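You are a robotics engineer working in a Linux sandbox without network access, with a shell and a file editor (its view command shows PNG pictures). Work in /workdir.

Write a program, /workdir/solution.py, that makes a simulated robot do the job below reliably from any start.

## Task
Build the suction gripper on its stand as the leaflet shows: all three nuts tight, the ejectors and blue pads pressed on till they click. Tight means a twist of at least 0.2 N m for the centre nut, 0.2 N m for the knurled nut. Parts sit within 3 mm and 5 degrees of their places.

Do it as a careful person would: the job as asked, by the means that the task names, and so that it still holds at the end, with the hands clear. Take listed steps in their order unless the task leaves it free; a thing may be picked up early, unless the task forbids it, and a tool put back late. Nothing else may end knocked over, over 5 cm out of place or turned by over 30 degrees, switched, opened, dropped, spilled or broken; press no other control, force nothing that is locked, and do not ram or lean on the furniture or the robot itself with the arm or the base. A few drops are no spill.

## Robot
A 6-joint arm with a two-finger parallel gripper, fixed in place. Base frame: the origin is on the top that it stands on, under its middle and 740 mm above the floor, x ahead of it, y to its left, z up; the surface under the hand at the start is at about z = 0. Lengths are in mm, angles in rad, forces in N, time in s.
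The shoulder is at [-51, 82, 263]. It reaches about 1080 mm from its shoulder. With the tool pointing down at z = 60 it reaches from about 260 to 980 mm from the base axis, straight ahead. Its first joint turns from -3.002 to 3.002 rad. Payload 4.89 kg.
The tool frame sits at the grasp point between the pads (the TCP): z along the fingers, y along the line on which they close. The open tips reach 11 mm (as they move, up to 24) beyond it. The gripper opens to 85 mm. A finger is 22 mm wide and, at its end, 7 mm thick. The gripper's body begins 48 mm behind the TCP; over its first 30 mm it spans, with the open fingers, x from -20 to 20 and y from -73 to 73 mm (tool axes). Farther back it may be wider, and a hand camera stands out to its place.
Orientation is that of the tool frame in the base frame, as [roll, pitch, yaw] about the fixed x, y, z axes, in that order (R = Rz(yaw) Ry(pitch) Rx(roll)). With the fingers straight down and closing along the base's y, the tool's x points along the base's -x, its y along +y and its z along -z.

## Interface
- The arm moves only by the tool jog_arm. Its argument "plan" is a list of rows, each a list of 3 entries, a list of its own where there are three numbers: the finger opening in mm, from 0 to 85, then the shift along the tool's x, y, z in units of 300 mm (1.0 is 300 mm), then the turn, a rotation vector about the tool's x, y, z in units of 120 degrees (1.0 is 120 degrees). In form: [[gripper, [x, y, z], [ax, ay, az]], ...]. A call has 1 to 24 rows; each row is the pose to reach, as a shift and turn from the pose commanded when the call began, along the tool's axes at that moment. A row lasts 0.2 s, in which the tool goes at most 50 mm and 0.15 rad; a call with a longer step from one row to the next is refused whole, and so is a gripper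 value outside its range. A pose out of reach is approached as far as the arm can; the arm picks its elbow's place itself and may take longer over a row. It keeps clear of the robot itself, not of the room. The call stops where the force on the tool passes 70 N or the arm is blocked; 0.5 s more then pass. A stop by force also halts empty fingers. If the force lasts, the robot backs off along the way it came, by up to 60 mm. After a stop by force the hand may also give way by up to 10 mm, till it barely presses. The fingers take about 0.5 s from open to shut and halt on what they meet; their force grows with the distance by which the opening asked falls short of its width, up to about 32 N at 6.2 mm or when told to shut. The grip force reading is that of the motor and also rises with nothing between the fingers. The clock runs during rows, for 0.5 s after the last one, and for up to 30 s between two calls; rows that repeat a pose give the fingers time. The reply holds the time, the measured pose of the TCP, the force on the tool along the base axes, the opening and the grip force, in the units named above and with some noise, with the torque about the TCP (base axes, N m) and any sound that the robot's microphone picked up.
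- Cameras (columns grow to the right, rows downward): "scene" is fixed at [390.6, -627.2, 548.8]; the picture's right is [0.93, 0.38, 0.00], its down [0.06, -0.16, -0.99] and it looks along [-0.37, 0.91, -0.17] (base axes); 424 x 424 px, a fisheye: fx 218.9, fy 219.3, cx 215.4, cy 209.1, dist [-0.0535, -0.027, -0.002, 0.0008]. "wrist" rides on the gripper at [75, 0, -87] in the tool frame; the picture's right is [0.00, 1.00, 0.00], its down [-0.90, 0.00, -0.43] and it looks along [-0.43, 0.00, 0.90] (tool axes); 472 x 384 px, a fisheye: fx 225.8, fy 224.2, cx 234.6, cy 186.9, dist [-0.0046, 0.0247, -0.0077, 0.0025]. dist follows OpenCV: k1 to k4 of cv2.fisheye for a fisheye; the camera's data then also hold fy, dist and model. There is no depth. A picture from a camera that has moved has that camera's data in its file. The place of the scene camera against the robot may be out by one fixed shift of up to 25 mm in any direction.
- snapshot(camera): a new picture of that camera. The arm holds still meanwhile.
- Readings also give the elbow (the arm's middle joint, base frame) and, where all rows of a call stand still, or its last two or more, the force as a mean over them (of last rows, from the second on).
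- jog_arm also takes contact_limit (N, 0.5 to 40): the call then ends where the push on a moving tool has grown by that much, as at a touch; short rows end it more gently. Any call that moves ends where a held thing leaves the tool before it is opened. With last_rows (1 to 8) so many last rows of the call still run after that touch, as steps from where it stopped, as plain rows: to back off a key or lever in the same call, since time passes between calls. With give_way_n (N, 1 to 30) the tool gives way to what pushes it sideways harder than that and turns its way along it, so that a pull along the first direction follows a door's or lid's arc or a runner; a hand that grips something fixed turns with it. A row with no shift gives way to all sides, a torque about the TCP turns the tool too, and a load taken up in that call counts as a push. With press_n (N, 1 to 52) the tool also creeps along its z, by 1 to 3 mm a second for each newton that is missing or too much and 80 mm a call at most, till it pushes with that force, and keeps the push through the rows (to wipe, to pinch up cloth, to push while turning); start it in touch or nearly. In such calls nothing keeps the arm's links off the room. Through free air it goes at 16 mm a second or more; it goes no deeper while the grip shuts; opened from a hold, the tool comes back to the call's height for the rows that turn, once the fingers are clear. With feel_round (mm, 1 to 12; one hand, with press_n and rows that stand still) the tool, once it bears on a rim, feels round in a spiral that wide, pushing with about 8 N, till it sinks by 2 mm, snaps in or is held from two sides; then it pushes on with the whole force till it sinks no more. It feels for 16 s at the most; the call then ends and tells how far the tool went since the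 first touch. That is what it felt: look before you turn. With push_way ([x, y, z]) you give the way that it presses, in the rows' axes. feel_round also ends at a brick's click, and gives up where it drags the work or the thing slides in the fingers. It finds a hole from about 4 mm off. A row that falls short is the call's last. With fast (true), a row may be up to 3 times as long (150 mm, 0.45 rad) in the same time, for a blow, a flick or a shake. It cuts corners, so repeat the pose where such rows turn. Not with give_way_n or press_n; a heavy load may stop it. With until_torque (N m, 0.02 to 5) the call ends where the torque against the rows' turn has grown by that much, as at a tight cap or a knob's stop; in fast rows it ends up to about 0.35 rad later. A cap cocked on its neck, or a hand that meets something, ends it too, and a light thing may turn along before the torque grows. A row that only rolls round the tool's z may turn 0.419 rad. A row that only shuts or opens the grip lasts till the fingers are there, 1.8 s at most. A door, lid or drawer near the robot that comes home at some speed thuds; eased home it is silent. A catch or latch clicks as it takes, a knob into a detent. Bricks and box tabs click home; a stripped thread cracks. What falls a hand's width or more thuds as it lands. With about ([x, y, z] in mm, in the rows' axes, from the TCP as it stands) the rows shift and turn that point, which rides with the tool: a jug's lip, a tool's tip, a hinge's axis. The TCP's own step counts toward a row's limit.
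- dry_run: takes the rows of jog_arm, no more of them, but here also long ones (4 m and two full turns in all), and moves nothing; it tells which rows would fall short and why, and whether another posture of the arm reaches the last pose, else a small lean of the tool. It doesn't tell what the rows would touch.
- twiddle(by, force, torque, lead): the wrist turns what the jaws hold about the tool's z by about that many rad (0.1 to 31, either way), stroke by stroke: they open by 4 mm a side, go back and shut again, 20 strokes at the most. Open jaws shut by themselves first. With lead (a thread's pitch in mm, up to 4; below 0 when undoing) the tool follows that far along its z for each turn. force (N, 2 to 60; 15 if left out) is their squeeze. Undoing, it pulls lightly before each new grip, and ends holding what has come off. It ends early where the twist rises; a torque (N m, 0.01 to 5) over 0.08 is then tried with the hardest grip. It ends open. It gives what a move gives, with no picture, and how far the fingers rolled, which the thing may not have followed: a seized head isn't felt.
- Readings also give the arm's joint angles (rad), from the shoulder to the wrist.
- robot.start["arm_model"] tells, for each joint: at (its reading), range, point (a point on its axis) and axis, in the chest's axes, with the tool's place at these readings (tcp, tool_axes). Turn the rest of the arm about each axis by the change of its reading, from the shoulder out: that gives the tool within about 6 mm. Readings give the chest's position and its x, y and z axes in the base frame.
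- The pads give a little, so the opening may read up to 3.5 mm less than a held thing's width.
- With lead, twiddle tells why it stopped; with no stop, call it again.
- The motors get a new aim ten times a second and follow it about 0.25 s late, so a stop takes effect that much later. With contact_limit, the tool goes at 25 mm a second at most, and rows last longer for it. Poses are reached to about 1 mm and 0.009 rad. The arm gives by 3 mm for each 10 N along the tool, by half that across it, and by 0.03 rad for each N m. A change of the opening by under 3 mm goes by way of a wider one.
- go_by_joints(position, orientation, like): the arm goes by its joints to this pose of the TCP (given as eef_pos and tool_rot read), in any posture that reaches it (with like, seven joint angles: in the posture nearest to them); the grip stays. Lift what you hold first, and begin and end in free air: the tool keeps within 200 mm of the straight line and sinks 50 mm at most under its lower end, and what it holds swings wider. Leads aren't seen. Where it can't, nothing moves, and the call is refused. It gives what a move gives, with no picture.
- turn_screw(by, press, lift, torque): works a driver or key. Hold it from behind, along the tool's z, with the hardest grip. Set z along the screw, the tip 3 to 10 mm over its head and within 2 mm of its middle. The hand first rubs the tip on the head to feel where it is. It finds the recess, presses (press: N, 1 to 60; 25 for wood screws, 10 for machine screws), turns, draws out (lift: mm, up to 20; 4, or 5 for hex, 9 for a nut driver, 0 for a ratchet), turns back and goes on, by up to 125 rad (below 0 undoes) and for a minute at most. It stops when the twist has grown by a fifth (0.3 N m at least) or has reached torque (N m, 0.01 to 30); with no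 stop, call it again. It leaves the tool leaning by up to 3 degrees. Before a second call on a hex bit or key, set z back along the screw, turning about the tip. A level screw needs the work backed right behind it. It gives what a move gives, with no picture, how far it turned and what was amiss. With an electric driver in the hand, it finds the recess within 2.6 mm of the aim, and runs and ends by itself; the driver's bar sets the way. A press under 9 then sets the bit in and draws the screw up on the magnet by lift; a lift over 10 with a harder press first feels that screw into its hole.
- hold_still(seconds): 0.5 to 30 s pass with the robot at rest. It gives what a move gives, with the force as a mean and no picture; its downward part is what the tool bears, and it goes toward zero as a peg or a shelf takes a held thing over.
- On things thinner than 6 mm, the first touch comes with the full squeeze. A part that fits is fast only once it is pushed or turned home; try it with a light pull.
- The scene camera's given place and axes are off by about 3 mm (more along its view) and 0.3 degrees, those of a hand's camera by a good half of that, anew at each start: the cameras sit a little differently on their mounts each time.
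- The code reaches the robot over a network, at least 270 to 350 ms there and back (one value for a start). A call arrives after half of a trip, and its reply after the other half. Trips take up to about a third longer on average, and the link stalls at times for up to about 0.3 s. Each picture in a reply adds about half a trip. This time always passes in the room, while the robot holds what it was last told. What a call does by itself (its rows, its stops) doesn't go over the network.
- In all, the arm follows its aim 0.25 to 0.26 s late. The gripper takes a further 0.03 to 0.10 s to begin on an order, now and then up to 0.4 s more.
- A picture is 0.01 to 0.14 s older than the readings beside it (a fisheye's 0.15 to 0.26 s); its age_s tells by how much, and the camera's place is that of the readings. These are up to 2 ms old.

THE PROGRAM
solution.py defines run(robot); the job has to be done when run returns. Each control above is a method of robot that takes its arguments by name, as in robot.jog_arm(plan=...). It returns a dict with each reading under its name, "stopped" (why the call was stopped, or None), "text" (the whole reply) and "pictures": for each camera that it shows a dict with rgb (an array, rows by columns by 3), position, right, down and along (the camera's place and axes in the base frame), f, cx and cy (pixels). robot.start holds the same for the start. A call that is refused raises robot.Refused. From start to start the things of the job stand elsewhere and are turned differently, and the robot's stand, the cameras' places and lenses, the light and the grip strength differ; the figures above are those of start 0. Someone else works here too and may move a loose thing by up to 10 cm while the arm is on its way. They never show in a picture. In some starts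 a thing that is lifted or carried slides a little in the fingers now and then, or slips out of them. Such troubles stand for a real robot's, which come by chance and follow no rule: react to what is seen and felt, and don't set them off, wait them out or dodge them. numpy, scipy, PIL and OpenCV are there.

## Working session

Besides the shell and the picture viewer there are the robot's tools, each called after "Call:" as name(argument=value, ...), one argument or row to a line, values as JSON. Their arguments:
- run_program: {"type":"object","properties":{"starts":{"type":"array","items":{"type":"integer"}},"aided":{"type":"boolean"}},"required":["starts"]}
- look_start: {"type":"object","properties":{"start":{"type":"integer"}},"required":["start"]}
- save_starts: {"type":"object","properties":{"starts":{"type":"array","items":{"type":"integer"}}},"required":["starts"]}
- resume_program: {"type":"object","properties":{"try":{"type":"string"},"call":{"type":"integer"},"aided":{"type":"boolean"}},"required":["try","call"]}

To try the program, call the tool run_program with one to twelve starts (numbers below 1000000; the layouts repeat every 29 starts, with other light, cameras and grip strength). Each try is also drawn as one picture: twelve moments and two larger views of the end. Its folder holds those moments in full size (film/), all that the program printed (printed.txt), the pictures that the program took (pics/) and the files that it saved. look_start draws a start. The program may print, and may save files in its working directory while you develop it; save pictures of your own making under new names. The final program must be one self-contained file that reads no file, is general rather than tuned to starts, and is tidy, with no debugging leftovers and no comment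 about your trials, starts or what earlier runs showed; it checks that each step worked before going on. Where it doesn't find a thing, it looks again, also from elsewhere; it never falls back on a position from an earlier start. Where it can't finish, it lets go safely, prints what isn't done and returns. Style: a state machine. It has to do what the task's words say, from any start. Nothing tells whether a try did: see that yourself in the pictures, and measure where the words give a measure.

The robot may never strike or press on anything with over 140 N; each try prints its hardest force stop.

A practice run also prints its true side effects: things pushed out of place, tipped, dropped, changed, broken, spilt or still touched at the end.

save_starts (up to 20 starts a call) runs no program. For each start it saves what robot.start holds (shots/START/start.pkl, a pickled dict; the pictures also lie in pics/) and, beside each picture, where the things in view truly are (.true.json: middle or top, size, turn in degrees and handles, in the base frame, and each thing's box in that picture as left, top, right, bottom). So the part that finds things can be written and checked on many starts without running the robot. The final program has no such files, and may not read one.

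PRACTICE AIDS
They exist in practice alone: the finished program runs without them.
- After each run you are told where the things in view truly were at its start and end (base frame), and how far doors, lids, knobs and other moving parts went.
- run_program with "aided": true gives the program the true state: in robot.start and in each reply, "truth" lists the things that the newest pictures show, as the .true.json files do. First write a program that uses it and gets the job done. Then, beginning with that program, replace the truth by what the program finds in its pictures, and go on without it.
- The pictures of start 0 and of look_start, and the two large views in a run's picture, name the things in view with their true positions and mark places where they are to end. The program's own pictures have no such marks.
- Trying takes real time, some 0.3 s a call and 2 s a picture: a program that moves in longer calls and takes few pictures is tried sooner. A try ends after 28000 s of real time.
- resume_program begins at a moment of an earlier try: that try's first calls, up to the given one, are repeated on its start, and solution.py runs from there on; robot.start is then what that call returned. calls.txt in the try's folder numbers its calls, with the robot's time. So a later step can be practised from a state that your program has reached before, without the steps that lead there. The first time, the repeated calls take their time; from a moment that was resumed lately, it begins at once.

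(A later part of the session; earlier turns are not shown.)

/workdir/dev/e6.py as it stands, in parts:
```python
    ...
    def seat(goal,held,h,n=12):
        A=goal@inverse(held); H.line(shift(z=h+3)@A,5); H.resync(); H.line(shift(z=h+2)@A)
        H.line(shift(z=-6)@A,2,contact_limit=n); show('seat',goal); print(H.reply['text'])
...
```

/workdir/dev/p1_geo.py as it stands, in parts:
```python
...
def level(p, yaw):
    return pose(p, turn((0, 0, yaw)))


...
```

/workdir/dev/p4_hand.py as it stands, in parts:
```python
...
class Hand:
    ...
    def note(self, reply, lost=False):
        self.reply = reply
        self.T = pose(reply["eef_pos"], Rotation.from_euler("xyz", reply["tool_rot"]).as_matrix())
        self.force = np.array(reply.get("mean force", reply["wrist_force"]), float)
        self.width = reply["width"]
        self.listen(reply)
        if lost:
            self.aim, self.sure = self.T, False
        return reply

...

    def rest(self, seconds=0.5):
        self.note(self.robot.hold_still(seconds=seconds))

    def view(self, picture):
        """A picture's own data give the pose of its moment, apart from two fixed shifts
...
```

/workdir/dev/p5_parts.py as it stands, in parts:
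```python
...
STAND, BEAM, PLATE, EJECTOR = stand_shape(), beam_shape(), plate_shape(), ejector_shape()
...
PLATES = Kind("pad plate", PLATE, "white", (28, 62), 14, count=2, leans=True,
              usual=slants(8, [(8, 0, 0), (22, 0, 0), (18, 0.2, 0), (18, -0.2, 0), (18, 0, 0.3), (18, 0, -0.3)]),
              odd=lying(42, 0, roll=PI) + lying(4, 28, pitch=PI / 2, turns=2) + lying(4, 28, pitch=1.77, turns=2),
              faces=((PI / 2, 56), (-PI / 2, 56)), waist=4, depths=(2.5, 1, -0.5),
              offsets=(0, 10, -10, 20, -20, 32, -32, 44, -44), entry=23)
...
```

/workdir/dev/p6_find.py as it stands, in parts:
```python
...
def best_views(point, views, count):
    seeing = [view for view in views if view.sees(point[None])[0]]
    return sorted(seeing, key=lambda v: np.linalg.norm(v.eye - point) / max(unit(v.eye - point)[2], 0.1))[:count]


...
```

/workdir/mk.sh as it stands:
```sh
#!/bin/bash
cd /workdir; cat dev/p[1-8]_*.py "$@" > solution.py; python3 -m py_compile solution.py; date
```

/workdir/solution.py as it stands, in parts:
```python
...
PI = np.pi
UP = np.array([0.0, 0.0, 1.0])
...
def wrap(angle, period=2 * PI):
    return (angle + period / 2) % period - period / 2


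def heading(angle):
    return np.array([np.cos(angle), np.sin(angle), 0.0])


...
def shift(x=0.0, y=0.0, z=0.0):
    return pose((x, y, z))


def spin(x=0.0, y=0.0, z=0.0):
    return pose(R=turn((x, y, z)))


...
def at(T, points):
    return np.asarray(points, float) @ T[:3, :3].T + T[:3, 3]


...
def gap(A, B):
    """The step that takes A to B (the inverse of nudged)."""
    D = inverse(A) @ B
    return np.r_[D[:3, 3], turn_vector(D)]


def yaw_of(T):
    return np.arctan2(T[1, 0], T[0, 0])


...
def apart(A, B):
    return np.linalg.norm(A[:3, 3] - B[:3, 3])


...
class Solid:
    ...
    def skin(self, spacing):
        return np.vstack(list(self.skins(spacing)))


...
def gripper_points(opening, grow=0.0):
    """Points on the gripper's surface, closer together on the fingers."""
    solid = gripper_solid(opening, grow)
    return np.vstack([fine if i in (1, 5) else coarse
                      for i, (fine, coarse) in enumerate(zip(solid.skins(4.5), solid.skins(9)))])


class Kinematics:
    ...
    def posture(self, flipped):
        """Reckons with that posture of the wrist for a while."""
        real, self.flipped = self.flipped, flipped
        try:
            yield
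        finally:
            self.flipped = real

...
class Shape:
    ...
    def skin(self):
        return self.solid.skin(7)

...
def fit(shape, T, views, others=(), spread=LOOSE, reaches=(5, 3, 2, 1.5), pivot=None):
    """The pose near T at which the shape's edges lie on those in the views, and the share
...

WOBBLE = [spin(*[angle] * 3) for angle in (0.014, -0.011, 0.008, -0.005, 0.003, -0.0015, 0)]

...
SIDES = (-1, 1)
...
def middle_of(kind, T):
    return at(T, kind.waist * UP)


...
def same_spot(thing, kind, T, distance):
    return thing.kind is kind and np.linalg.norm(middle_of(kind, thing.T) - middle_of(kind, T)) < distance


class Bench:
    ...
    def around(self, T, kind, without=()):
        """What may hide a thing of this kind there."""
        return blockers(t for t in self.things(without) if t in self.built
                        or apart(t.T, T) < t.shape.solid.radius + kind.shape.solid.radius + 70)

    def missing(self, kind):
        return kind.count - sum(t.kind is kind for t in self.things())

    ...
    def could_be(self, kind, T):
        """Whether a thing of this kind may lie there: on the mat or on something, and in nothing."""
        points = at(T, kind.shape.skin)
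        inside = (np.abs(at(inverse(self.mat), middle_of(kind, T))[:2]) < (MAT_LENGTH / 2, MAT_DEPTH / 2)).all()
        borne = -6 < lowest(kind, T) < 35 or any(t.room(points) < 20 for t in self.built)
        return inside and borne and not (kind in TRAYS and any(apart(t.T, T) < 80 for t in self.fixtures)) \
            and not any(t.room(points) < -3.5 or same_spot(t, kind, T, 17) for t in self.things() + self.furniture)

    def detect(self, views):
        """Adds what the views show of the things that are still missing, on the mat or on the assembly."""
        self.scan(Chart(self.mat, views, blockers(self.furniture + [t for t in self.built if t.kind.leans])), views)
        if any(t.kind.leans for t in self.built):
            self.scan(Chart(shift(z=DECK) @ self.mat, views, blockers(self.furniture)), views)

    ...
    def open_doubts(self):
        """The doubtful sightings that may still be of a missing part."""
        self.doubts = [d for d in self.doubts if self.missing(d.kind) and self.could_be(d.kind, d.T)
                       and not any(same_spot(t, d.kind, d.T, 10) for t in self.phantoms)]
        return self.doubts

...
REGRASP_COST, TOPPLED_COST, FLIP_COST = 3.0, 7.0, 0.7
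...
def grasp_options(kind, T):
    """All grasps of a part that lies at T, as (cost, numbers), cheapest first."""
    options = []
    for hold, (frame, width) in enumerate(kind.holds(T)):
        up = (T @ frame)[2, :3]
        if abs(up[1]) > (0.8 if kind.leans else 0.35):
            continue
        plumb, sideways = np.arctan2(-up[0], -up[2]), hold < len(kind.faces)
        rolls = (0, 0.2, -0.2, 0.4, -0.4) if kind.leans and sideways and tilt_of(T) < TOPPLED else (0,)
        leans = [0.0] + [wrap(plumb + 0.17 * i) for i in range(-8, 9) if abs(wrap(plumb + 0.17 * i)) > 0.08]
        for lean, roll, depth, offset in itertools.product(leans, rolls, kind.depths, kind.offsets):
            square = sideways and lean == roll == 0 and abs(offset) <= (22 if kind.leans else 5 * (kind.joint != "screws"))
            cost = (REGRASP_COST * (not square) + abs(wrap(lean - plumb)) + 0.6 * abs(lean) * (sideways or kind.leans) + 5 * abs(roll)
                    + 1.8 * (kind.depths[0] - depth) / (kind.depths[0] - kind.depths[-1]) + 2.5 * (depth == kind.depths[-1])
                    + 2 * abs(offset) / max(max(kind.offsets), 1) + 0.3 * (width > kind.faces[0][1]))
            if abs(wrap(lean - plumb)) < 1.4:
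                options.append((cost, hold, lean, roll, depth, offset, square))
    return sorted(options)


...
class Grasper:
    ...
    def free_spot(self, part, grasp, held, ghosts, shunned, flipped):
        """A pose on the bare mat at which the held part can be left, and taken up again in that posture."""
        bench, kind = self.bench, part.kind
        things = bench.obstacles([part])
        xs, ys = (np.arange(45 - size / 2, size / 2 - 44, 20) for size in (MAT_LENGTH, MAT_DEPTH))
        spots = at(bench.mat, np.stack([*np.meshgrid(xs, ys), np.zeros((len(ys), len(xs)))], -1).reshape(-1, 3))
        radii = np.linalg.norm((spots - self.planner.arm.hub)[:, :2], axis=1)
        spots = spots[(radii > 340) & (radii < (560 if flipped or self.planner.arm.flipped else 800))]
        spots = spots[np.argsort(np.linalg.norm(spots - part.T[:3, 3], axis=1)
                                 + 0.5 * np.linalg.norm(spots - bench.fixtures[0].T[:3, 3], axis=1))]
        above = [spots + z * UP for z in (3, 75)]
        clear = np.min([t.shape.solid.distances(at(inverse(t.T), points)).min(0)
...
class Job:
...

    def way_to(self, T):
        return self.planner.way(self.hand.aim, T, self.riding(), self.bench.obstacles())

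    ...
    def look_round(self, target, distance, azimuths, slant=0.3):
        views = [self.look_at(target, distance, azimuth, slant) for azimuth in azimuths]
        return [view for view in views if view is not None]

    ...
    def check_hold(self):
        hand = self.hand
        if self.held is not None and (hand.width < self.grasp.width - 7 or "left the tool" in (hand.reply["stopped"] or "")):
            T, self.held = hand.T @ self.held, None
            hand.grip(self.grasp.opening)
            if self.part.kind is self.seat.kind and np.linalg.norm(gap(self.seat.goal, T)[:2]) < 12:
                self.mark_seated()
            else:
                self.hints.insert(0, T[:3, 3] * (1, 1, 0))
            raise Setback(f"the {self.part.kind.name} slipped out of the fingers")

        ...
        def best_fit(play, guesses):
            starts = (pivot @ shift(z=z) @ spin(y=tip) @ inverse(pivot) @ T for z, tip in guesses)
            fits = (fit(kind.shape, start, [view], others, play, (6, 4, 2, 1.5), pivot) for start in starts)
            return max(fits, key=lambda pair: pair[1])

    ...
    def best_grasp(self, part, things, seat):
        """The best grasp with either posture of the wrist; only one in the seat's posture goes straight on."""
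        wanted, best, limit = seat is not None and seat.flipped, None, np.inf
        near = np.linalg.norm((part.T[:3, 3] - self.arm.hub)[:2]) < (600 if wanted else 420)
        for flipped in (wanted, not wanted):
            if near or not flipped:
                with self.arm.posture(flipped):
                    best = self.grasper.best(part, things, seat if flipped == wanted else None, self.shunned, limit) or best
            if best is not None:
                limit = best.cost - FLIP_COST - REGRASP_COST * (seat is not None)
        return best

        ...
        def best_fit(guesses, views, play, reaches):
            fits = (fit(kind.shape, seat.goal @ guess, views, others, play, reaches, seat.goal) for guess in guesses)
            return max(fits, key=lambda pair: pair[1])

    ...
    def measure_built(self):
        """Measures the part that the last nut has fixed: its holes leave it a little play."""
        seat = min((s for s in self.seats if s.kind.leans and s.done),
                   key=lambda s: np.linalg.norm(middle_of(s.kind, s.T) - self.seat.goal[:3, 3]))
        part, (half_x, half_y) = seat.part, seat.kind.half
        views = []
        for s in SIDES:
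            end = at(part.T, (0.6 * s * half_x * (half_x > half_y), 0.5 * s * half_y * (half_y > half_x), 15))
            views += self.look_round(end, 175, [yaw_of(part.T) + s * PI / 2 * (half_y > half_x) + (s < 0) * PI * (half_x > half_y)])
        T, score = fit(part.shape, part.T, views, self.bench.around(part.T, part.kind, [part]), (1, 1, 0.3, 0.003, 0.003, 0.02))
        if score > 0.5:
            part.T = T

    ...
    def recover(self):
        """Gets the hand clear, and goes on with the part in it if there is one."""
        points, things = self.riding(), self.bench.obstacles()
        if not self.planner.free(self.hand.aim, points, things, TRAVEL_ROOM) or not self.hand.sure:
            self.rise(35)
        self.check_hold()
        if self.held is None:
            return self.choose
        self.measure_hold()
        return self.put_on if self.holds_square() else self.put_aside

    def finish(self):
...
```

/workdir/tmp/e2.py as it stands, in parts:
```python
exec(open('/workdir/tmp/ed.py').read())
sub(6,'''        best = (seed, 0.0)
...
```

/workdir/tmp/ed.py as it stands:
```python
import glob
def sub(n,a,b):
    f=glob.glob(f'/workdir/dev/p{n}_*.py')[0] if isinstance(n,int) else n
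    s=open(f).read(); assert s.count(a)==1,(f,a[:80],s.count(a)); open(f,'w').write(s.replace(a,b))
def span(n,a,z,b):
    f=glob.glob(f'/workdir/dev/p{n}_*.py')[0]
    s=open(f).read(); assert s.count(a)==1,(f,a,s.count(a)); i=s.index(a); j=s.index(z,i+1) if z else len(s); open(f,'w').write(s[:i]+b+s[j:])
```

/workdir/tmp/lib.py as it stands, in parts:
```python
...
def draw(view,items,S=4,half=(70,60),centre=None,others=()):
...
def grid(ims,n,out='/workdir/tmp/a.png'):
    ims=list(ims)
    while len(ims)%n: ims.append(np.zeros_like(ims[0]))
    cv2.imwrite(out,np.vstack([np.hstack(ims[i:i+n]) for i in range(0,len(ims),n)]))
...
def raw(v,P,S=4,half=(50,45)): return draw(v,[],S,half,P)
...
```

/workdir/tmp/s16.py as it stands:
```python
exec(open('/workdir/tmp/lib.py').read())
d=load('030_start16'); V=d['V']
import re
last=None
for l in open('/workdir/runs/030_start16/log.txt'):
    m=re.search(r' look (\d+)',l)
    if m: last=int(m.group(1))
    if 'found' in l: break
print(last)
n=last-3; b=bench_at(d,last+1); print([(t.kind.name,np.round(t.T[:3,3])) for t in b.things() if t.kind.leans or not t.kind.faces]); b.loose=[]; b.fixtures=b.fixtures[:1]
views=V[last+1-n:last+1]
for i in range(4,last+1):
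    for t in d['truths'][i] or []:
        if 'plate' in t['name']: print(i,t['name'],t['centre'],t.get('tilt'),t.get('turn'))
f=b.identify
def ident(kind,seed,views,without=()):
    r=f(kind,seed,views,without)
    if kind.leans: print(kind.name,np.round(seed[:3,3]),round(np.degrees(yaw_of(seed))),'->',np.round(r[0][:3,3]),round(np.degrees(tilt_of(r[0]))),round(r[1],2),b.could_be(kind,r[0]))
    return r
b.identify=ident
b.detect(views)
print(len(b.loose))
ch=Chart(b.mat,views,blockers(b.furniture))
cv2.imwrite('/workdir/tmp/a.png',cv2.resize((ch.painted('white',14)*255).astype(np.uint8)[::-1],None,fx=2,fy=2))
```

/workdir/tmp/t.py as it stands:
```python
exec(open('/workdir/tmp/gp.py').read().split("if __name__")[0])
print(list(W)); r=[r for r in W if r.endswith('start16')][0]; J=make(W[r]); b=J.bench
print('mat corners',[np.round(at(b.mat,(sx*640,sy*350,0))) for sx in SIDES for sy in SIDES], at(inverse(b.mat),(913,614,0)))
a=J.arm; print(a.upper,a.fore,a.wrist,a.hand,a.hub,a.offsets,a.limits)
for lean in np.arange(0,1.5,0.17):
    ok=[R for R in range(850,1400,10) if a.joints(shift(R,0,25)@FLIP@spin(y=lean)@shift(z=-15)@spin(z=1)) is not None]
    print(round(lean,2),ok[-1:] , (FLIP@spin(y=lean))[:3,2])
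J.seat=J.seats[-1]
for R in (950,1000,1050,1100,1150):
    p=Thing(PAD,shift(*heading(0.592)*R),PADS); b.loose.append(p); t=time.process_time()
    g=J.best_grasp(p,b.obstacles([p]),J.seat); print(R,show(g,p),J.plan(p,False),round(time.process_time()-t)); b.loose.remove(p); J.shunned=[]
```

```bash
cd /workdir && export OMP_NUM_THREADS=1 && time timeout 560 python tmp/gp.py 2>&1 | cut -c1-200 | head -40
```

```text
011_start1 cpu 4 rows 360 ['missing flange adapter', 'missing cross beam', 'missing centre nut', 'missing pad plate', 'missing pad plate', 'regrasp eject3.3', 'regrasp pad4.3']
010_start0 cpu 8 rows 564 ['EARLY pad p1.1', 'EARLY pad0.0', 'EARLY pad0.0', 'FLIP', 'regrasp centr0.0', 'unflip', 'FLIP', 'regrasp pad p0.1', 'unflip', 'regrasp eject4.9', 'regrasp pad3.3']
011_start4 cpu 7 rows 552 ['EARLY centr0.0', 'cross1.2', 'eject1.2', 'regrasp eject3.3', 'regrasp pad3.3', 'regrasp pad3.5', 'regrasp pad3.6']
011_start5 cpu 7 rows 502 ['EARLY pad0.0', 'EARLY eject0.0', 'centr1.0', 'regrasp eject3.3', 'regrasp pad3.3', 'regrasp pad5.1']
011_start2 cpu 18 rows 583 ['EARLY pad0.0', 'EARLY eject0.1', 'regrasp cross5.1', 'FLIP', 'regrasp centr0.9', 'unflip', 'FLIP', 'regrasp pad p0.3', 'unflip', 'regrasp pad3.3', 'regrasp pad3.3']
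011_start7 cpu 9 rows 548 ['EARLY pad p5.3', 'EARLY pad0.0', 'EARLY pad1.6', 'EARLY pad0.0', 'EARLY eject0.1', 'EARLY knurl0.0', 'FLIP', 'unflip', 'regrasp pad3.3']
011_start8 cpu 8 rows 566 ['EARLY pad p0.6', 'EARLY pad0.0', 'EARLY eject0.1', 'EARLY centr0.0', 'cross5.9', 'regrasp knurl3.3', 'regrasp knurl3.3', 'eject1.4', 'eject1.9', 'regrasp pad0.0', 'FLIP', '
010_start6 cpu 20 rows 596 ['EARLY pad0.0', 'EARLY pad0.0', 'EARLY pad0.0', 'FLIP', 'regrasp centr0.0', 'unflip', 'FLIP', 'EARLY pad p7.1', 'unflip', 'regrasp pad p3.4', 'regrasp knurl5.1', 'regrasp e
011_start9 cpu 7 rows 491 ['EARLY pad p1.1', 'EARLY pad0.0', 'EARLY pad0.0', 'EARLY pad0.7', 'EARLY knurl0.0']
011_start10 cpu 7 rows 455 ['EARLY pad p0.1', 'EARLY pad0.0', 'EARLY eject0.0', 'regrasp knurl5.2']
010_start11 cpu 9 rows 490 ['EARLY pad0.0', 'EARLY pad4.5', 'EARLY knurl0.0', 'EARLY knurl0.0', 'regrasp eject3.3', 'regrasp pad4.4']
011_start12 cpu 9 rows 513 ['EARLY pad p0.0', 'EARLY pad0.0', 'EARLY pad0.0', 'EARLY pad0.0', 'EARLY knurl0.0', 'regrasp eject3.3', 'regrasp pad3.6']
011_start14 cpu 6 rows 508 ['EARLY pad p0.0', 'EARLY pad p2.5', 'EARLY pad0.0', 'pad1.2', 'pad1.1', 'regrasp pad4.4']
012_start16 cpu 7 rows 483 ['EARLY pad p0.0', 'EARLY pad0.0', 'EARLY eject0.0', 'FLIP', 'regrasp knurl0.0', 'unflip', 'pad1.1', 'regrasp pad3.5']
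011_start15 cpu 12 rows 576 ['EARLY pad p0.2', 'EARLY pad0.0', 'EARLY pad0.0', 'EARLY pad0.0', 'EARLY pad0.0', 'EARLY pad4.3', 'EARLY eject0.0', 'knurl1.4', 'regrasp pad3.6']
012_start17 cpu 9 rows 580 ['EARLY pad p0.2', 'EARLY pad0.0', 'EARLY pad0.0', 'EARLY eject0.1', 'EARLY knurl0.1', 'regrasp eject4.7', 'regrasp pad3.3']
012_start18 cpu 8 rows 471 ['EARLY pad0.0', 'EARLY pad0.0', 'EARLY pad0.0', 'regrasp pad4.3', 'regrasp pad3.5']
012_start20 cpu 6 rows 360 ['missing flange adapter', 'missing cross beam', 'missing pad plate', 'missing pad plate', 'missing knurled nut', 'missing knurled nut', 'pad1.1', 'regrasp pad4.5']
012_start19 cpu 8 rows 545 ['EARLY pad0.0', 'FLIP', 'regrasp pad p6.5', 'unflip', 'regrasp knurl3.3', 'eject1.5', 'regrasp pad3.5', 'regrasp pad3.5', 'regrasp pad4.7']
012_start21 cpu 9 rows 555 ['EARLY pad p1.9', 'EARLY pad0.0', 'EARLY pad2.6', 'EARLY pad0.0', 'FLIP', 'regrasp centr0.0', 'unflip', 'regrasp pad p3.5', 'FLIP', 'regrasp knurl0.0', 'unflip', 'regrasp p
012_start22 cpu 11 rows 472 ['missing flange adapter', 'missing cross beam', 'regrasp centr3.3', 'missing pad plate', 'missing pad plate', 'regrasp knurl6.7', 'missing knurled nut', 'regrasp eject3.6'
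012_start23 cpu 9 rows 696 ['EARLY pad p2.4', 'FLIP', 'regrasp centr0.0', 'unflip', 'FLIP', 'regrasp knurl0.0', 'unflip', 'regrasp pad0.0', 'FLIP', 'unflip', 'regrasp pad0.0', 'FLIP', 'unflip', 'regra
012_start24 cpu 9 rows 526 ['EARLY pad p0.0', 'EARLY pad0.0', 'EARLY pad0.0', 'EARLY eject0.0', 'regrasp centr7.4', 'FLIP', 'regrasp pad p0.9', 'unflip', 'regrasp pad3.5']
012_start26 cpu 7 rows 493 ['EARLY pad p0.1', 'EARLY pad0.0', 'EARLY pad0.0', 'EARLY pad1.0', 'EARLY eject0.1']
012_start25 cpu 10 rows 493 ['FLIP', 'EARLY pad p0.2', 'unflip', 'EARLY pad0.0', 'EARLY pad0.0', 'FLIP', 'EARLY knurl0.0', 'unflip', 'regrasp eject3.9', 'pad1.5']
012_start27 cpu 7 rows 466 ['EARLY pad p0.0', 'EARLY pad0.0', 'FLIP', 'regrasp knurl0.0', 'unflip']
010_start28 cpu 13 rows 578 ['EARLY pad0.0', 'EARLY pad0.0', 'EARLY pad0.1', 'EARLY pad9.1', 'EARLY eject0.0', 'EARLY knurl0.0', 'EARLY knurl0.0', 'regrasp pad6.5', 'regrasp pad4.3']
011_start32 cpu 13 rows 577 ['EARLY pad0.0', 'EARLY pad0.0', 'EARLY pad0.0', 'pad p2.0', 'FLIP', 'regrasp pad p0.2', 'unflip', 'regrasp pad3.3', 'regrasp pad3.5', 'regrasp pad3.5']
real	2m11.315s
user	4m14.989s
sys	0m0.097s
```

```bash
cd /workdir && ./mk.sh && ls runs | sed 's/.*start//' | sort -n | uniq | tr '\n' ' '; echo; python - <<'E'
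import ast,re,collections
s=open('/workdir/solution.py').read(); t=ast.parse(s)
words=collections.Counter(re.findall(r'[A-Za-z_]\w*',s))
for n in ast.walk(t):
    if isinstance(n,(ast.FunctionDef,ast.ClassDef)) and len(re.findall(r'(?<!def )(?<!class )\b%s\b(?=[\s(,).\]])'%n.name,s))==0: print('unused def',n.name)
loads={n.attr for n in ast.walk(t) if isinstance(n,ast.Attribute) and isinstance(n.ctx,ast.Load)}
names={n.id for n in ast.walk(t) if isinstance(n,ast.Name) and isinstance(n.ctx,ast.Load)}
print('attrs never read',{n.attr for n in ast.walk(t) if isinstance(n,ast.Attribute) and isinstance(n.ctx,ast.Store)}-loads)
print('defs never used',{n.name for n in ast.walk(t) if isinstance(n,(ast.FunctionDef,ast.ClassDef))}-loads-names)
print('names never read',{n.id for n in ast.walk(t) if isinstance(n,ast.Name) and isinstance(n.ctx,ast.Store)}-names)
for f in ast.walk(t):
    if isinstance(f,ast.FunctionDef):
        L={n.id for n in ast.walk(f) if isinstance(n,ast.Name) and isinstance(n.ctx,ast.Load)}
        S={n.id for n in ast.walk(f) if isinstance(n,ast.Name) and isinstance(n.ctx,ast.Store)}|{a.arg for a in f.args.args}
        if S-L-{'_','self'}: print(f.name,S-L-{'_','self'})
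print(collections.Counter(len(l)//10*10 for l in s.splitlines() if len(l)>110))
E
awk 'length>125{print FILENAME":"FNR": "length}' dev/p*.py | wc -l
```

```text
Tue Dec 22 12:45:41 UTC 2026
0 1 2 4 5 6 7 8 9 10 11 12 13 14 15 16 17 18 19 20 21 22 23 24 25 26 27 28 32 
unused def __init__
unused def __init__
unused def __init__
unused def __init__
unused def __init__
unused def __init__
unused def __init__
unused def __init__
unused def __init__
unused def __init__
unused def __init__
unused def __init__
unused def __init__
attrs never read {'force'}
defs never used {'__init__'}
names never read {'symmetry', 'depths', 'CELL', 'faintest', 'odd', 'faces', 'joint', '_', 'entry', 'usual', 'way_out'}
Counter({110: 55, 120: 16, 130: 5})
6
```

```bash
cd /workdir && cat > tmp/e1.py <<'E'
exec(open('/workdir/tmp/ed.py').read())
sub(4,'''        self.force = np.array(reply.get("mean force", reply["wrist_force"]), float)
''','')
sub(4,'''    def rest(self, seconds=0.5):
        self.note(self.robot.hold_still(seconds=seconds))

''','')
for f in ('dev/dbg.py','dev/fault.py'):
    s=open(f).read().replace("H.force","np.array(H.reply.get('mean force',H.reply['wrist_force']),float)"); open(f,'w').write(s)
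E
python tmp/e1.py; grep -n "\.rest(" dev/p*.py; awk 'length>120{print FILENAME":"FNR": "$0}' dev/p*.py | cut -c1-170
```

```text
dev/p3_world.py:80:             need = max(np.linalg.norm(steps[:, :3], axis=1).max(), 320 * np.linalg.norm(steps[:, 3:], axis=1).max()) / step
dev/p4_hand.py:54:             stop = reply["stopped"] or next((words for words in ("out of reach", "leant on something") if words in reply["text"]), None)
dev/p5_parts.py:112:             return sides + [(spin(z=face) @ shift(0, s * (10 - width / 2), self.waist) @ spin(x=-s * PI / 2), 2 * self.waist)
dev/p6_find.py:188:         """Places at which the chart may show a thing of this kind, with the best views of them, while one is missing."""
dev/p6_find.py:206:                 if score > 0.48 and self.could_be(kind, T) and not any(same_spot(t, kind, T, 10) for t in self.phantoms):
dev/p6_find.py:255:         part.views = [view] + (part.views[:3] if np.linalg.norm(middle_of(kind, T) - middle) < (2.5 if kind.leans else 8) else [])
dev/p7_grasp.py:36:             square = sideways and lean == roll == 0 and abs(offset) <= (22 if kind.leans else 5 * (kind.joint != "screws"))
dev/p7_grasp.py:37:             cost = (REGRASP_COST * (not square) + abs(wrap(lean - plumb)) + 0.6 * abs(lean) * (sideways or kind.leans) + 5 * abs(roll)
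dev/p7_grasp.py:38:                     + 1.8 * (kind.depths[0] - depth) / (kind.depths[0] - kind.depths[-1]) + 2.5 * (depth == kind.depths[-1])
dev/p7_grasp.py:115:             cost += 0.06 * abs(q[5]) + sum(2.0 for S in shunned if apart(S, T) < 15 and np.linalg.norm(gap(S, T)[3:]) < 0.4)
dev/p7_grasp.py:208:                         options.append((abs(q[5] - self.hand.reply["joint angles"][6]) + 3 * abs(q[4] - PI / 2), len(options), T))
dev/p8_job.py:48:         openings = {round(self.hand.width), round(self.hand.opening)} if self.held is None else {round(self.grasp.width)}
dev/p8_job.py:126:             options.append((3 * hidden.mean() + slant + np.linalg.norm(eye - self.hand.T[:3, 3]) / 2000, azimuth, slant))
dev/p8_job.py:146:         if self.held is not None and (hand.width < self.grasp.width - 7 or "left the tool" in (hand.reply["stopped"] or "")):
dev/p8_job.py:180:             other, better = best_fit((5, 0.5, 5, 0.1, 0.1, 0.05) if kind.leans else (0.1, 0.5, 5, FIXED, 0.1, 0.05), guesses)
dev/p8_job.py:357:                     best = self.grasper.best(part, things, seat if flipped == wanted else None, self.shunned, limit) or best
dev/p8_job.py:604:         """The tool's pose with the tips at that height over the seat, turned as near to the present one as it can be."""
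dev/p8_job.py:658:             views += self.look_round(end, 175, [yaw_of(part.T) + s * PI / 2 * (half_y > half_x) + (s < 0) * PI * (half_x > half_y)])
dev/p8_job.py:659:         T, score = fit(part.shape, part.T, views, self.bench.around(part.T, part.kind, [part]), (1, 1, 0.3, 0.003, 0.003, 0.02))
```

```bash
cd /workdir && export OMP_NUM_THREADS=1 && cat > tmp/e1.py <<'E'
exec(open('/workdir/tmp/ed.py').read())
sub(3,'''            need = max(np.linalg.norm(steps[:, :3], axis=1).max(), 320 * np.linalg.norm(steps[:, 3:], axis=1).max()) / step
''','''            need = (np.linalg.norm(steps.reshape(-1, 2, 3), axis=2) * (1, 320)).max() / step
''')
sub(4,'''            stop = reply["stopped"] or next((words for words in ("out of reach", "leant on something") if words in reply["text"]), None)
''','''            stop = reply["stopped"] or next((words for words in WARNINGS if words in reply["text"]), None)
''')
sub(4,'''WOBBLE = [''','''WARNINGS = ("out of reach", "leant on something")
WOBBLE = [''')
sub(5,'''            return sides + [(spin(z=face) @ shift(0, s * (10 - width / 2), self.waist) @ spin(x=-s * PI / 2), 2 * self.waist)
                            for face, width in self.faces for s in SIDES]
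''','''            edges = [spin(z=face) @ shift(0, s * (10 - width / 2), self.waist) @ spin(x=-s * PI / 2)
                     for face, width in self.faces for s in SIDES]
            return sides + [(frame, 2 * self.waist) for frame in edges]
''')
sub(6,'''"""Places at which the chart may show a thing of this kind, with the best views of them, while one is missing."""''','''"""While one is missing: places at which the chart may show a thing of this kind, and their best views."""''')
sub(6,'''                if score > 0.48 and self.could_be(kind, T) and not any(same_spot(t, kind, T, 10) for t in self.phantoms):''','''                if score > 0.48 and self.could_be(kind, T) and not self.is_phantom(kind, T):''')
sub(6,'''        self.doubts = [d for d in self.doubts if self.missing(d.kind) and self.could_be(d.kind, d.T)
                       and not any(same_spot(t, d.kind, d.T, 10) for t in self.phantoms)]
''','''        self.doubts = [d for d in self.doubts
                       if self.missing(d.kind) and self.could_be(d.kind, d.T) and not self.is_phantom(d.kind, d.T)]
''')
sub(6,'''    def detect(self, views):''','''    def is_phantom(self, kind, T):
        return any(same_spot(t, kind, T, 10) for t in self.phantoms)

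    def detect(self, views):''')
sub(6,'''        part.views = [view] + (part.views[:3] if np.linalg.norm(middle_of(kind, T) - middle) < (2.5 if kind.leans else 8) else [])
''','''        unmoved = np.linalg.norm(middle_of(kind, T) - middle) < (2.5 if kind.leans else 8)
        part.views = [view] + part.views[:3 if unmoved else 0]
''')
span(7,'''        for lean, roll, depth, offset in itertools.product(leans, rolls''','''    return sorted(options)''','''        for lean, roll, depth, offset in itertools.product(leans, rolls, kind.depths, kind.offsets):
            square, slant = sideways and lean == roll == 0 and abs(offset) <= leeway, abs(wrap(lean - plumb))
            cost = (REGRASP_COST * (not square) + slant + 0.6 * abs(lean) * (sideways or kind.leans) + 5 * abs(roll)
                    + 1.8 * (deep - depth) / (deep - shallow) + 2.5 * (depth == shallow)
                    + 2 * abs(offset) / max(max(kind.offsets), 1) + 0.3 * (width > kind.faces[0][1]))
            if slant < 1.4:
                options.append((cost, hold, lean, roll, depth, offset, square))
''')
sub(7,'''    options = []
    for hold,''','''    options, (deep, *_, shallow) = [], kind.depths
    leeway = 22 if kind.leans else 5 * (kind.joint != "screws")
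    for hold,''')
sub(7,'''            cost += 0.06 * abs(q[5]) + sum(2.0 for S in shunned if apart(S, T) < 15 and np.linalg.norm(gap(S, T)[3:]) < 0.4)
''','''            failures = sum(apart(S, T) < 15 and np.linalg.norm(gap(S, T)[3:]) < 0.4 for S in shunned)
            cost += 0.06 * abs(q[5]) + 2.0 * failures
''')
sub(7,'''                        options.append((abs(q[5] - self.hand.reply["joint angles"][6]) + 3 * abs(q[4] - PI / 2), len(options), T))''','''                        options.append((abs(q[5] - roll) + 3 * abs(q[4] - PI / 2), len(options), T))''')
sub(7,'''        bench, kind = self.bench, part.kind
''','''        bench, kind, roll = self.bench, part.kind, self.hand.reply["joint angles"][6]
''')
span(8,'''        openings = {round(self.hand.width)''','''    def way_to''','''        if self.held is None:
            return np.vstack([gripper_points(w)[::3] for w in {round(self.hand.width), round(self.hand.opening)}])
        return np.vstack([gripper_points(round(self.grasp.width))[::3], at(self.held, self.part.shape.skin[::2])])

''')
sub(8,'''        hand = self.hand
        if self.held is not None and (hand.width < self.grasp.width - 7 or "left the tool" in (hand.reply["stopped"] or "")):''','''        hand, stop = self.hand, self.hand.reply["stopped"] or ""
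        if self.held is not None and (hand.width < self.grasp.width - 7 or "left the tool" in stop):''')
sub(8,'''            options.append((3 * hidden.mean() + slant + np.linalg.norm(eye - self.hand.T[:3, 3]) / 2000, azimuth, slant))''','''            detour = np.linalg.norm(eye - self.hand.T[:3, 3])
            options.append((3 * hidden.mean() + slant + detour / 2000, azimuth, slant))''')
sub(8,'''            other, better = best_fit((5, 0.5, 5, 0.1, 0.1, 0.05) if kind.leans else (0.1, 0.5, 5, FIXED, 0.1, 0.05), guesses)''','''            play = (5, 0.5, 5, 0.1, 0.1, 0.05) if kind.leans else (0.1, 0.5, 5, FIXED, 0.1, 0.05)
            other, better = best_fit(play, guesses)''')
sub(8,'''        for flipped in (wanted, not wanted):
            if near or not flipped:
                with self.arm.posture(flipped):
                    best = self.grasper.best(part, things, seat if flipped == wanted else None, self.shunned, limit) or best''','''        for flipped, suited in ((wanted, seat), (not wanted, None)):
            if near or not flipped:
                with self.arm.posture(flipped):
                    best = self.grasper.best(part, things, suited, self.shunned, limit) or best''')
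sub(8,'''"""The tool's pose with the tips at that height over the seat, turned as near to the present one as it can be."""''','''"""The tool's pose with the tips at that height over the seat, with the least turn from the present one."""''')
span(8,'''        part, (half_x, half_y) = seat.part''','''        if score > 0.5:
            part.T = T''','''        part, (half_x, half_y), views = seat.part, seat.kind.half, []
        along, reach = (0, 0.6 * half_x) if half_x > half_y else (PI / 2, 0.5 * half_y)
        for side in (along - PI, along):
            views += self.look_round(at(part.T, reach * heading(side) + 15 * UP), 175, [yaw_of(part.T) + side])
        others = self.bench.around(part.T, part.kind, [part])
        T, score = fit(part.shape, part.T, views, others, (1, 1, 0.3, 0.003, 0.003, 0.02))
''')
E
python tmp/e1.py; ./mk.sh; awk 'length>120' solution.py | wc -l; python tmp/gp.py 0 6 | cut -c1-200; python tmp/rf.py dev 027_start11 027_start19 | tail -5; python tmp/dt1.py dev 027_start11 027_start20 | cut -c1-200
```

```text
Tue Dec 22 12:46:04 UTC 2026
0
2 fail 0 bad 0 median 0.9368354583275259 cpu 0.009569393500000023
027_start11 18 15 new 15 doubts 2 fix 4 7 s doubt0 pad [294.0, 629.0, 9.0] 72 doubt1 pad [509.0, 571.0, 10.0] 0
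027_start20 18 15 new 11 doubts 5 fix 2 14 s MISS knurled nut [275.0, -123.0, 9.0] 18 doubt2 ejector [649.0, 566.0, 18.0] 0 doubt3 ejector [826.0, 436.0, 18.0] 0 doubt1 pad [664.0, 610.0, 10.0] 0 doubmultiprocessing.pool.RemoteTraceback: 
"""
Traceback (most recent call last):
  File "/workdir/tmp/gp.py", line 33, in sim
    try: J.take_posture(g.flipped); out.append('FLIP' if g.flipped else 'unflip')
         ~~~~~~~~~~~~~~^^^^^^^^^^^
  File "<string>", line 1667, in take_posture
  File "<string>", line 1651, in travel
  File "<string>", line 1734, in check_hold
KeyError: 'stopped'
"""

The above exception was the direct cause of the following exception:

Traceback (most recent call last):
  File "/workdir/tmp/gp.py", line 52, in <module>
    with mp.Pool(2) as p: p.map(sim,rs,1)
                          ~~~~~^^^^^^^^^^
KeyError: 'stopped'
```

```bash
cd /workdir && export OMP_NUM_THREADS=1 && sed -i 's/hand, stop = self.hand, self.hand.reply\["stopped"\] or ""/hand, stop = self.hand, self.hand.reply.get("stopped") or ""/' dev/p8_job.py && ./mk.sh; python tmp/gp.py 0 6 | cut -c1-200; R="027_start11 027_start19 027_start20 027_start21 027_start22 027_start25"; python tmp/dt1.py dev_030 $R > tmp/o1.txt & python tmp/dt1.py dev $R > tmp/o2.txt; wait; cut -c1-420 tmp/o1.txt; echo; cut -c1-420 tmp/o2.txt
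```

```text
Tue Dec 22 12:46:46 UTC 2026
010_start0 cpu 8 rows 564 ['EARLY pad p1.1', 'EARLY pad0.0', 'EARLY pad0.0', 'FLIP', 'regrasp centr0.0', 'unflip', 'FLIP', 'regrasp pad p0.1', 'unflip', 'regrasp eject4.9', 'regrasp pad3.3']
010_start6 cpu 21 rows 596 ['EARLY pad0.0', 'EARLY pad0.0', 'EARLY pad0.0', 'FLIP', 'regrasp centr0.0', 'unflip', 'FLIP', 'EARLY pad p7.1', 'unflip', 'regrasp pad p3.4', 'regrasp knurl5.1', 'regrasp e
027_start11 18 15 new 15 doubts 2 fix 4 7 s doubt0 pad [294.0, 629.0, 9.0] 72 doubt1 pad [509.0, 571.0, 10.0] 0
027_start19 18 15 new 14 doubts 3 fix 4 12 s doubt2 ejector [768.0, 300.0, 18.0] 0 doubt0 pad [685.0, 568.0, 10.0] 0 doubt1 pad [701.0, 156.0, 14.0] 0
027_start20 18 15 new 9 doubts 5 fix 2 27 s MISS pad plate [274.0, -80.0, 28.0] 18 MISS pad plate [398.0, 79.0, 30.0] 9 MISS knurled nut [275.0, -123.0, 9.0] 18 doubt2 ejector [649.0, 566.0, 18.0] 0 doubt3 ejector [826.0, 436.0, 18.0] 0 doubt1 pad [664.0, 610.0, 10.0] 0 doubt0 pad [588.0, 485.0, 10.0] 0 MISS knurled nut [423.0, 120.0, 8.0] 4
027_start21 18 15 new 11 doubts 8 fix 4 32 s MISS pad plate [299.0, -133.0, 30.0] 8 doubt7 centre nut [228.0, -181.0, 7.0] 0 doubt6 ejector [741.0, 227.0, 18.0] 0 doubt5 ejector [794.0, 287.0, 18.0] 0 doubt4 pad [503.0, 399.0, 10.0] 0 doubt3 pad [630.0, 475.0, 10.0] 0
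027_start22 18 15 new 15 doubts 3 fix 4 19 s doubt1 centre nut [155.0, 261.0, 7.0] 0 MISS knurled nut [477.0, 193.0, 8.0] 4
027_start25 18 15 new 10 doubts 10 fix 3 29 s MISS pad plate [246.0, 131.0, 31.0] 11 doubt7 knurled nut [298.0, 151.0, 7.0] 0 doubt6 ejector [707.0, 277.0, 18.0] 0 doubt4 pad [573.0, 368.0, 10.0] 0 doubt3 pad [514.0, 441.0, 10.0] 0 doubt8 centre nut [468.0, -97.0, 7.0] 0 doubt5 ejector [846.0, 565.0, 18.0] 0

027_start11 18 15 new 15 doubts 2 fix 4 7 s doubt0 pad [294.0, 629.0, 9.0] 72 doubt1 pad [509.0, 571.0, 10.0] 0
027_start19 18 15 new 14 doubts 3 fix 4 11 s doubt2 ejector [768.0, 300.0, 18.0] 0 doubt0 pad [685.0, 568.0, 10.0] 0 doubt1 pad [701.0, 156.0, 14.0] 0
027_start20 18 15 new 11 doubts 5 fix 2 15 s MISS knurled nut [275.0, -123.0, 9.0] 18 doubt2 ejector [649.0, 566.0, 18.0] 0 doubt3 ejector [826.0, 436.0, 18.0] 0 doubt1 pad [664.0, 610.0, 10.0] 0 doubt0 pad [588.0, 485.0, 10.0] 0 MISS knurled nut [423.0, 120.0, 8.0] 4
027_start21 18 15 new 12 doubts 5 fix 4 20 s doubt4 centre nut [228.0, -181.0, 7.0] 0 doubt3 ejector [741.0, 227.0, 18.0] 0 doubt2 ejector [794.0, 287.0, 18.0] 0 doubt1 pad [503.0, 399.0, 10.0] 0 doubt0 pad [630.0, 475.0, 10.0] 0
027_start22 18 15 new 15 doubts 3 fix 4 19 s doubt1 centre nut [155.0, 261.0, 7.0] 0 MISS knurled nut [477.0, 193.0, 8.0] 4
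027_start25 18 15 new 10 doubts 10 fix 3 31 s MISS pad plate [246.0, 131.0, 31.0] 11 doubt7 knurled nut [298.0, 151.0, 7.0] 0 doubt6 ejector [707.0, 277.0, 18.0] 0 doubt4 pad [573.0, 368.0, 10.0] 0 doubt3 pad [514.0, 441.0, 10.0] 0 doubt8 centre nut [468.0, -97.0, 7.0] 0 doubt5 ejector [846.0, 565.0, 18.0] 0
```

```bash
cd /workdir && export OMP_NUM_THREADS=1 && sed -e 's/030_start16/027_start25/g' -e '/^for i in range(4,last+1)/,+2d' tmp/s16.py > tmp/t.py && cat >> tmp/t.py <<'E'
P=np.array([246,131,20.]); vs=best_views(P,views,3)
T=[T for n,T in V[last+1].things if n=='pad plate' and np.linalg.norm(T[:3,3]-P)<40]
print(T)
seed=level((246,131,0),yaw_of(T[0])); oth=b.around(seed,PLATES)
print(fit(PLATE,T[0],vs,oth,PLATES.spread)[1])
r=f(PLATES,seed,vs)
grid([x for v in vs for x in (raw(v,P,3,(70,60)),draw(v,[(PLATE,T[0])],3,(70,60),P),draw(v,[(PLATE,r[0])],3,(70,60),P))],3)
E
python tmp/t.py 2>&1 | cut -c1-200 | head -50
```

```text
18
[('stand', array([477., 230.,   0.])), ('pad tray', array([689., 462.,   0.])), ('cross beam', array([597., 110.,  16.])), ('pad plate', array([248., 128.,   9.])), ('pad plate', array([ 346., -114., 
cross beam [599. 106.   0.] 45 -> [597. 110.  17.] 1 0.76 True
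pad plate [248. 129.   0.] 163 -> [251. 127.  14.] 11 0.71 True
pad plate [ 345. -113.    0.] -152 -> [ 346. -114.   -1.] 0 0.85 True
pad plate [539.  39.   0.] 134 -> [485.  95. 119.] 116 0.2 False
pad plate [667. 166.   0.] 134 -> [651. 179.  37.] 27 0.3 False
pad plate [561.  64.   0.] 134 -> [532.  73.  37.] 85 0.3 False
pad plate [601. 101.   0.] 134 -> [595. 112.  31.] 90 0.3 False
pad plate [642. 142.   0.] 134 -> [626. 154.  38.] 28 0.31 False
pad plate [237.  97.   0.] 163 -> [264. 105.  45.] 106 0.28 True
pad plate [255. 161.   0.] 163 -> [269. 142.  40.] 115 0.27 True
pad plate [515.  18.   0.] 134 -> [516.  24.  43.] 160 0.29 False
pad plate [691. 188.   0.] 134 -> [683. 195.  14.] 22 0.16 False
pad plate [770. 794.   0.] 45 -> [769. 800.  25.] 38 0.24 True
pad plate [357. 362.   0.] 134 -> [354. 370.  41.] 163 0.26 False
pad plate [ 317. -244.    0.] 134 -> [ 329. -260.   33.] 39 0.18 True
pad plate [407. 373.   0.] 134 -> [417. 384.  48.] 55 0.59 True
pad plate [ 273. -288.    0.] 134 -> [ 300. -281.   24.] 58 0.32 True
pad plate [ 304. -256.    0.] 134 -> [ 304. -256.    0.] 0 0.0 True
pad plate [371. 341.   0.] 134 -> [380. 350.  49.] 55 0.46 True
pad plate [ 287. -274.    0.] 134 -> [ 287. -254.   60.] 136 0.09 True
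pad plate [ 255. -306.    0.] 134 -> [ 254. -317.   35.] 59 0.2 True
pad plate [ 227. -334.    0.] 134 -> [ 217. -336.   11.] 14 0.19 True
pad plate [788. 232.   0.] 134 -> [784. 210.  33.] 56 0.43 True
pad plate [394. 364.   0.] 134 -> [408. 379.  45.] 55 0.55 True
pad plate [345. 318.   0.] 134 -> [369. 295.  53.] 35 0.12 True
pad plate [332. 306.   0.] 134 -> [327. 293.  58.] 55 0.46 True
10
[array([[ -0.96,  -0.27,  -0.09, 248.2 ],
       [  0.26,  -0.96,   0.13, 127.87],
       [ -0.12,   0.1 ,   0.99,   9.06],
       [  0.  ,   0.  ,   0.  ,   1.  ]])]
0.7027337563363135
```

View /workdir/tmp/a.png

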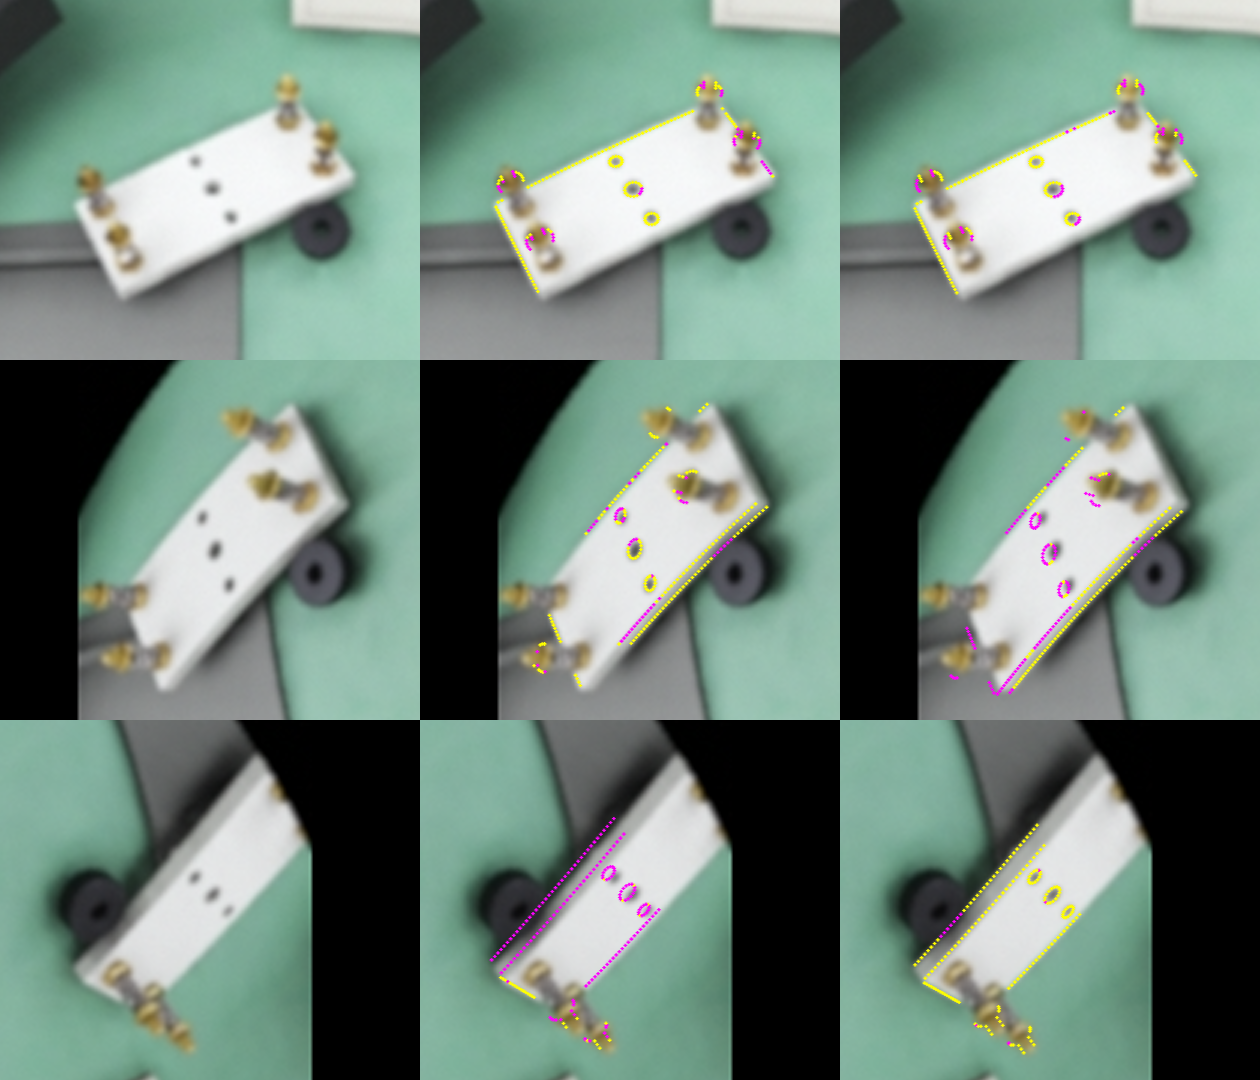

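```bash
cd /workdir && ./mk.sh && tail -5 solution.py && grep -c "" solution.py && grep -nE "open\(|pickle|truth" solution.py; cp solution.py tmp/sol_031.py; rm -rf dev_031; cp -r dev dev_031
```

```text
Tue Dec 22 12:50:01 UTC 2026
        return None


def run(robot):
    Job(robot).run()
2278
```

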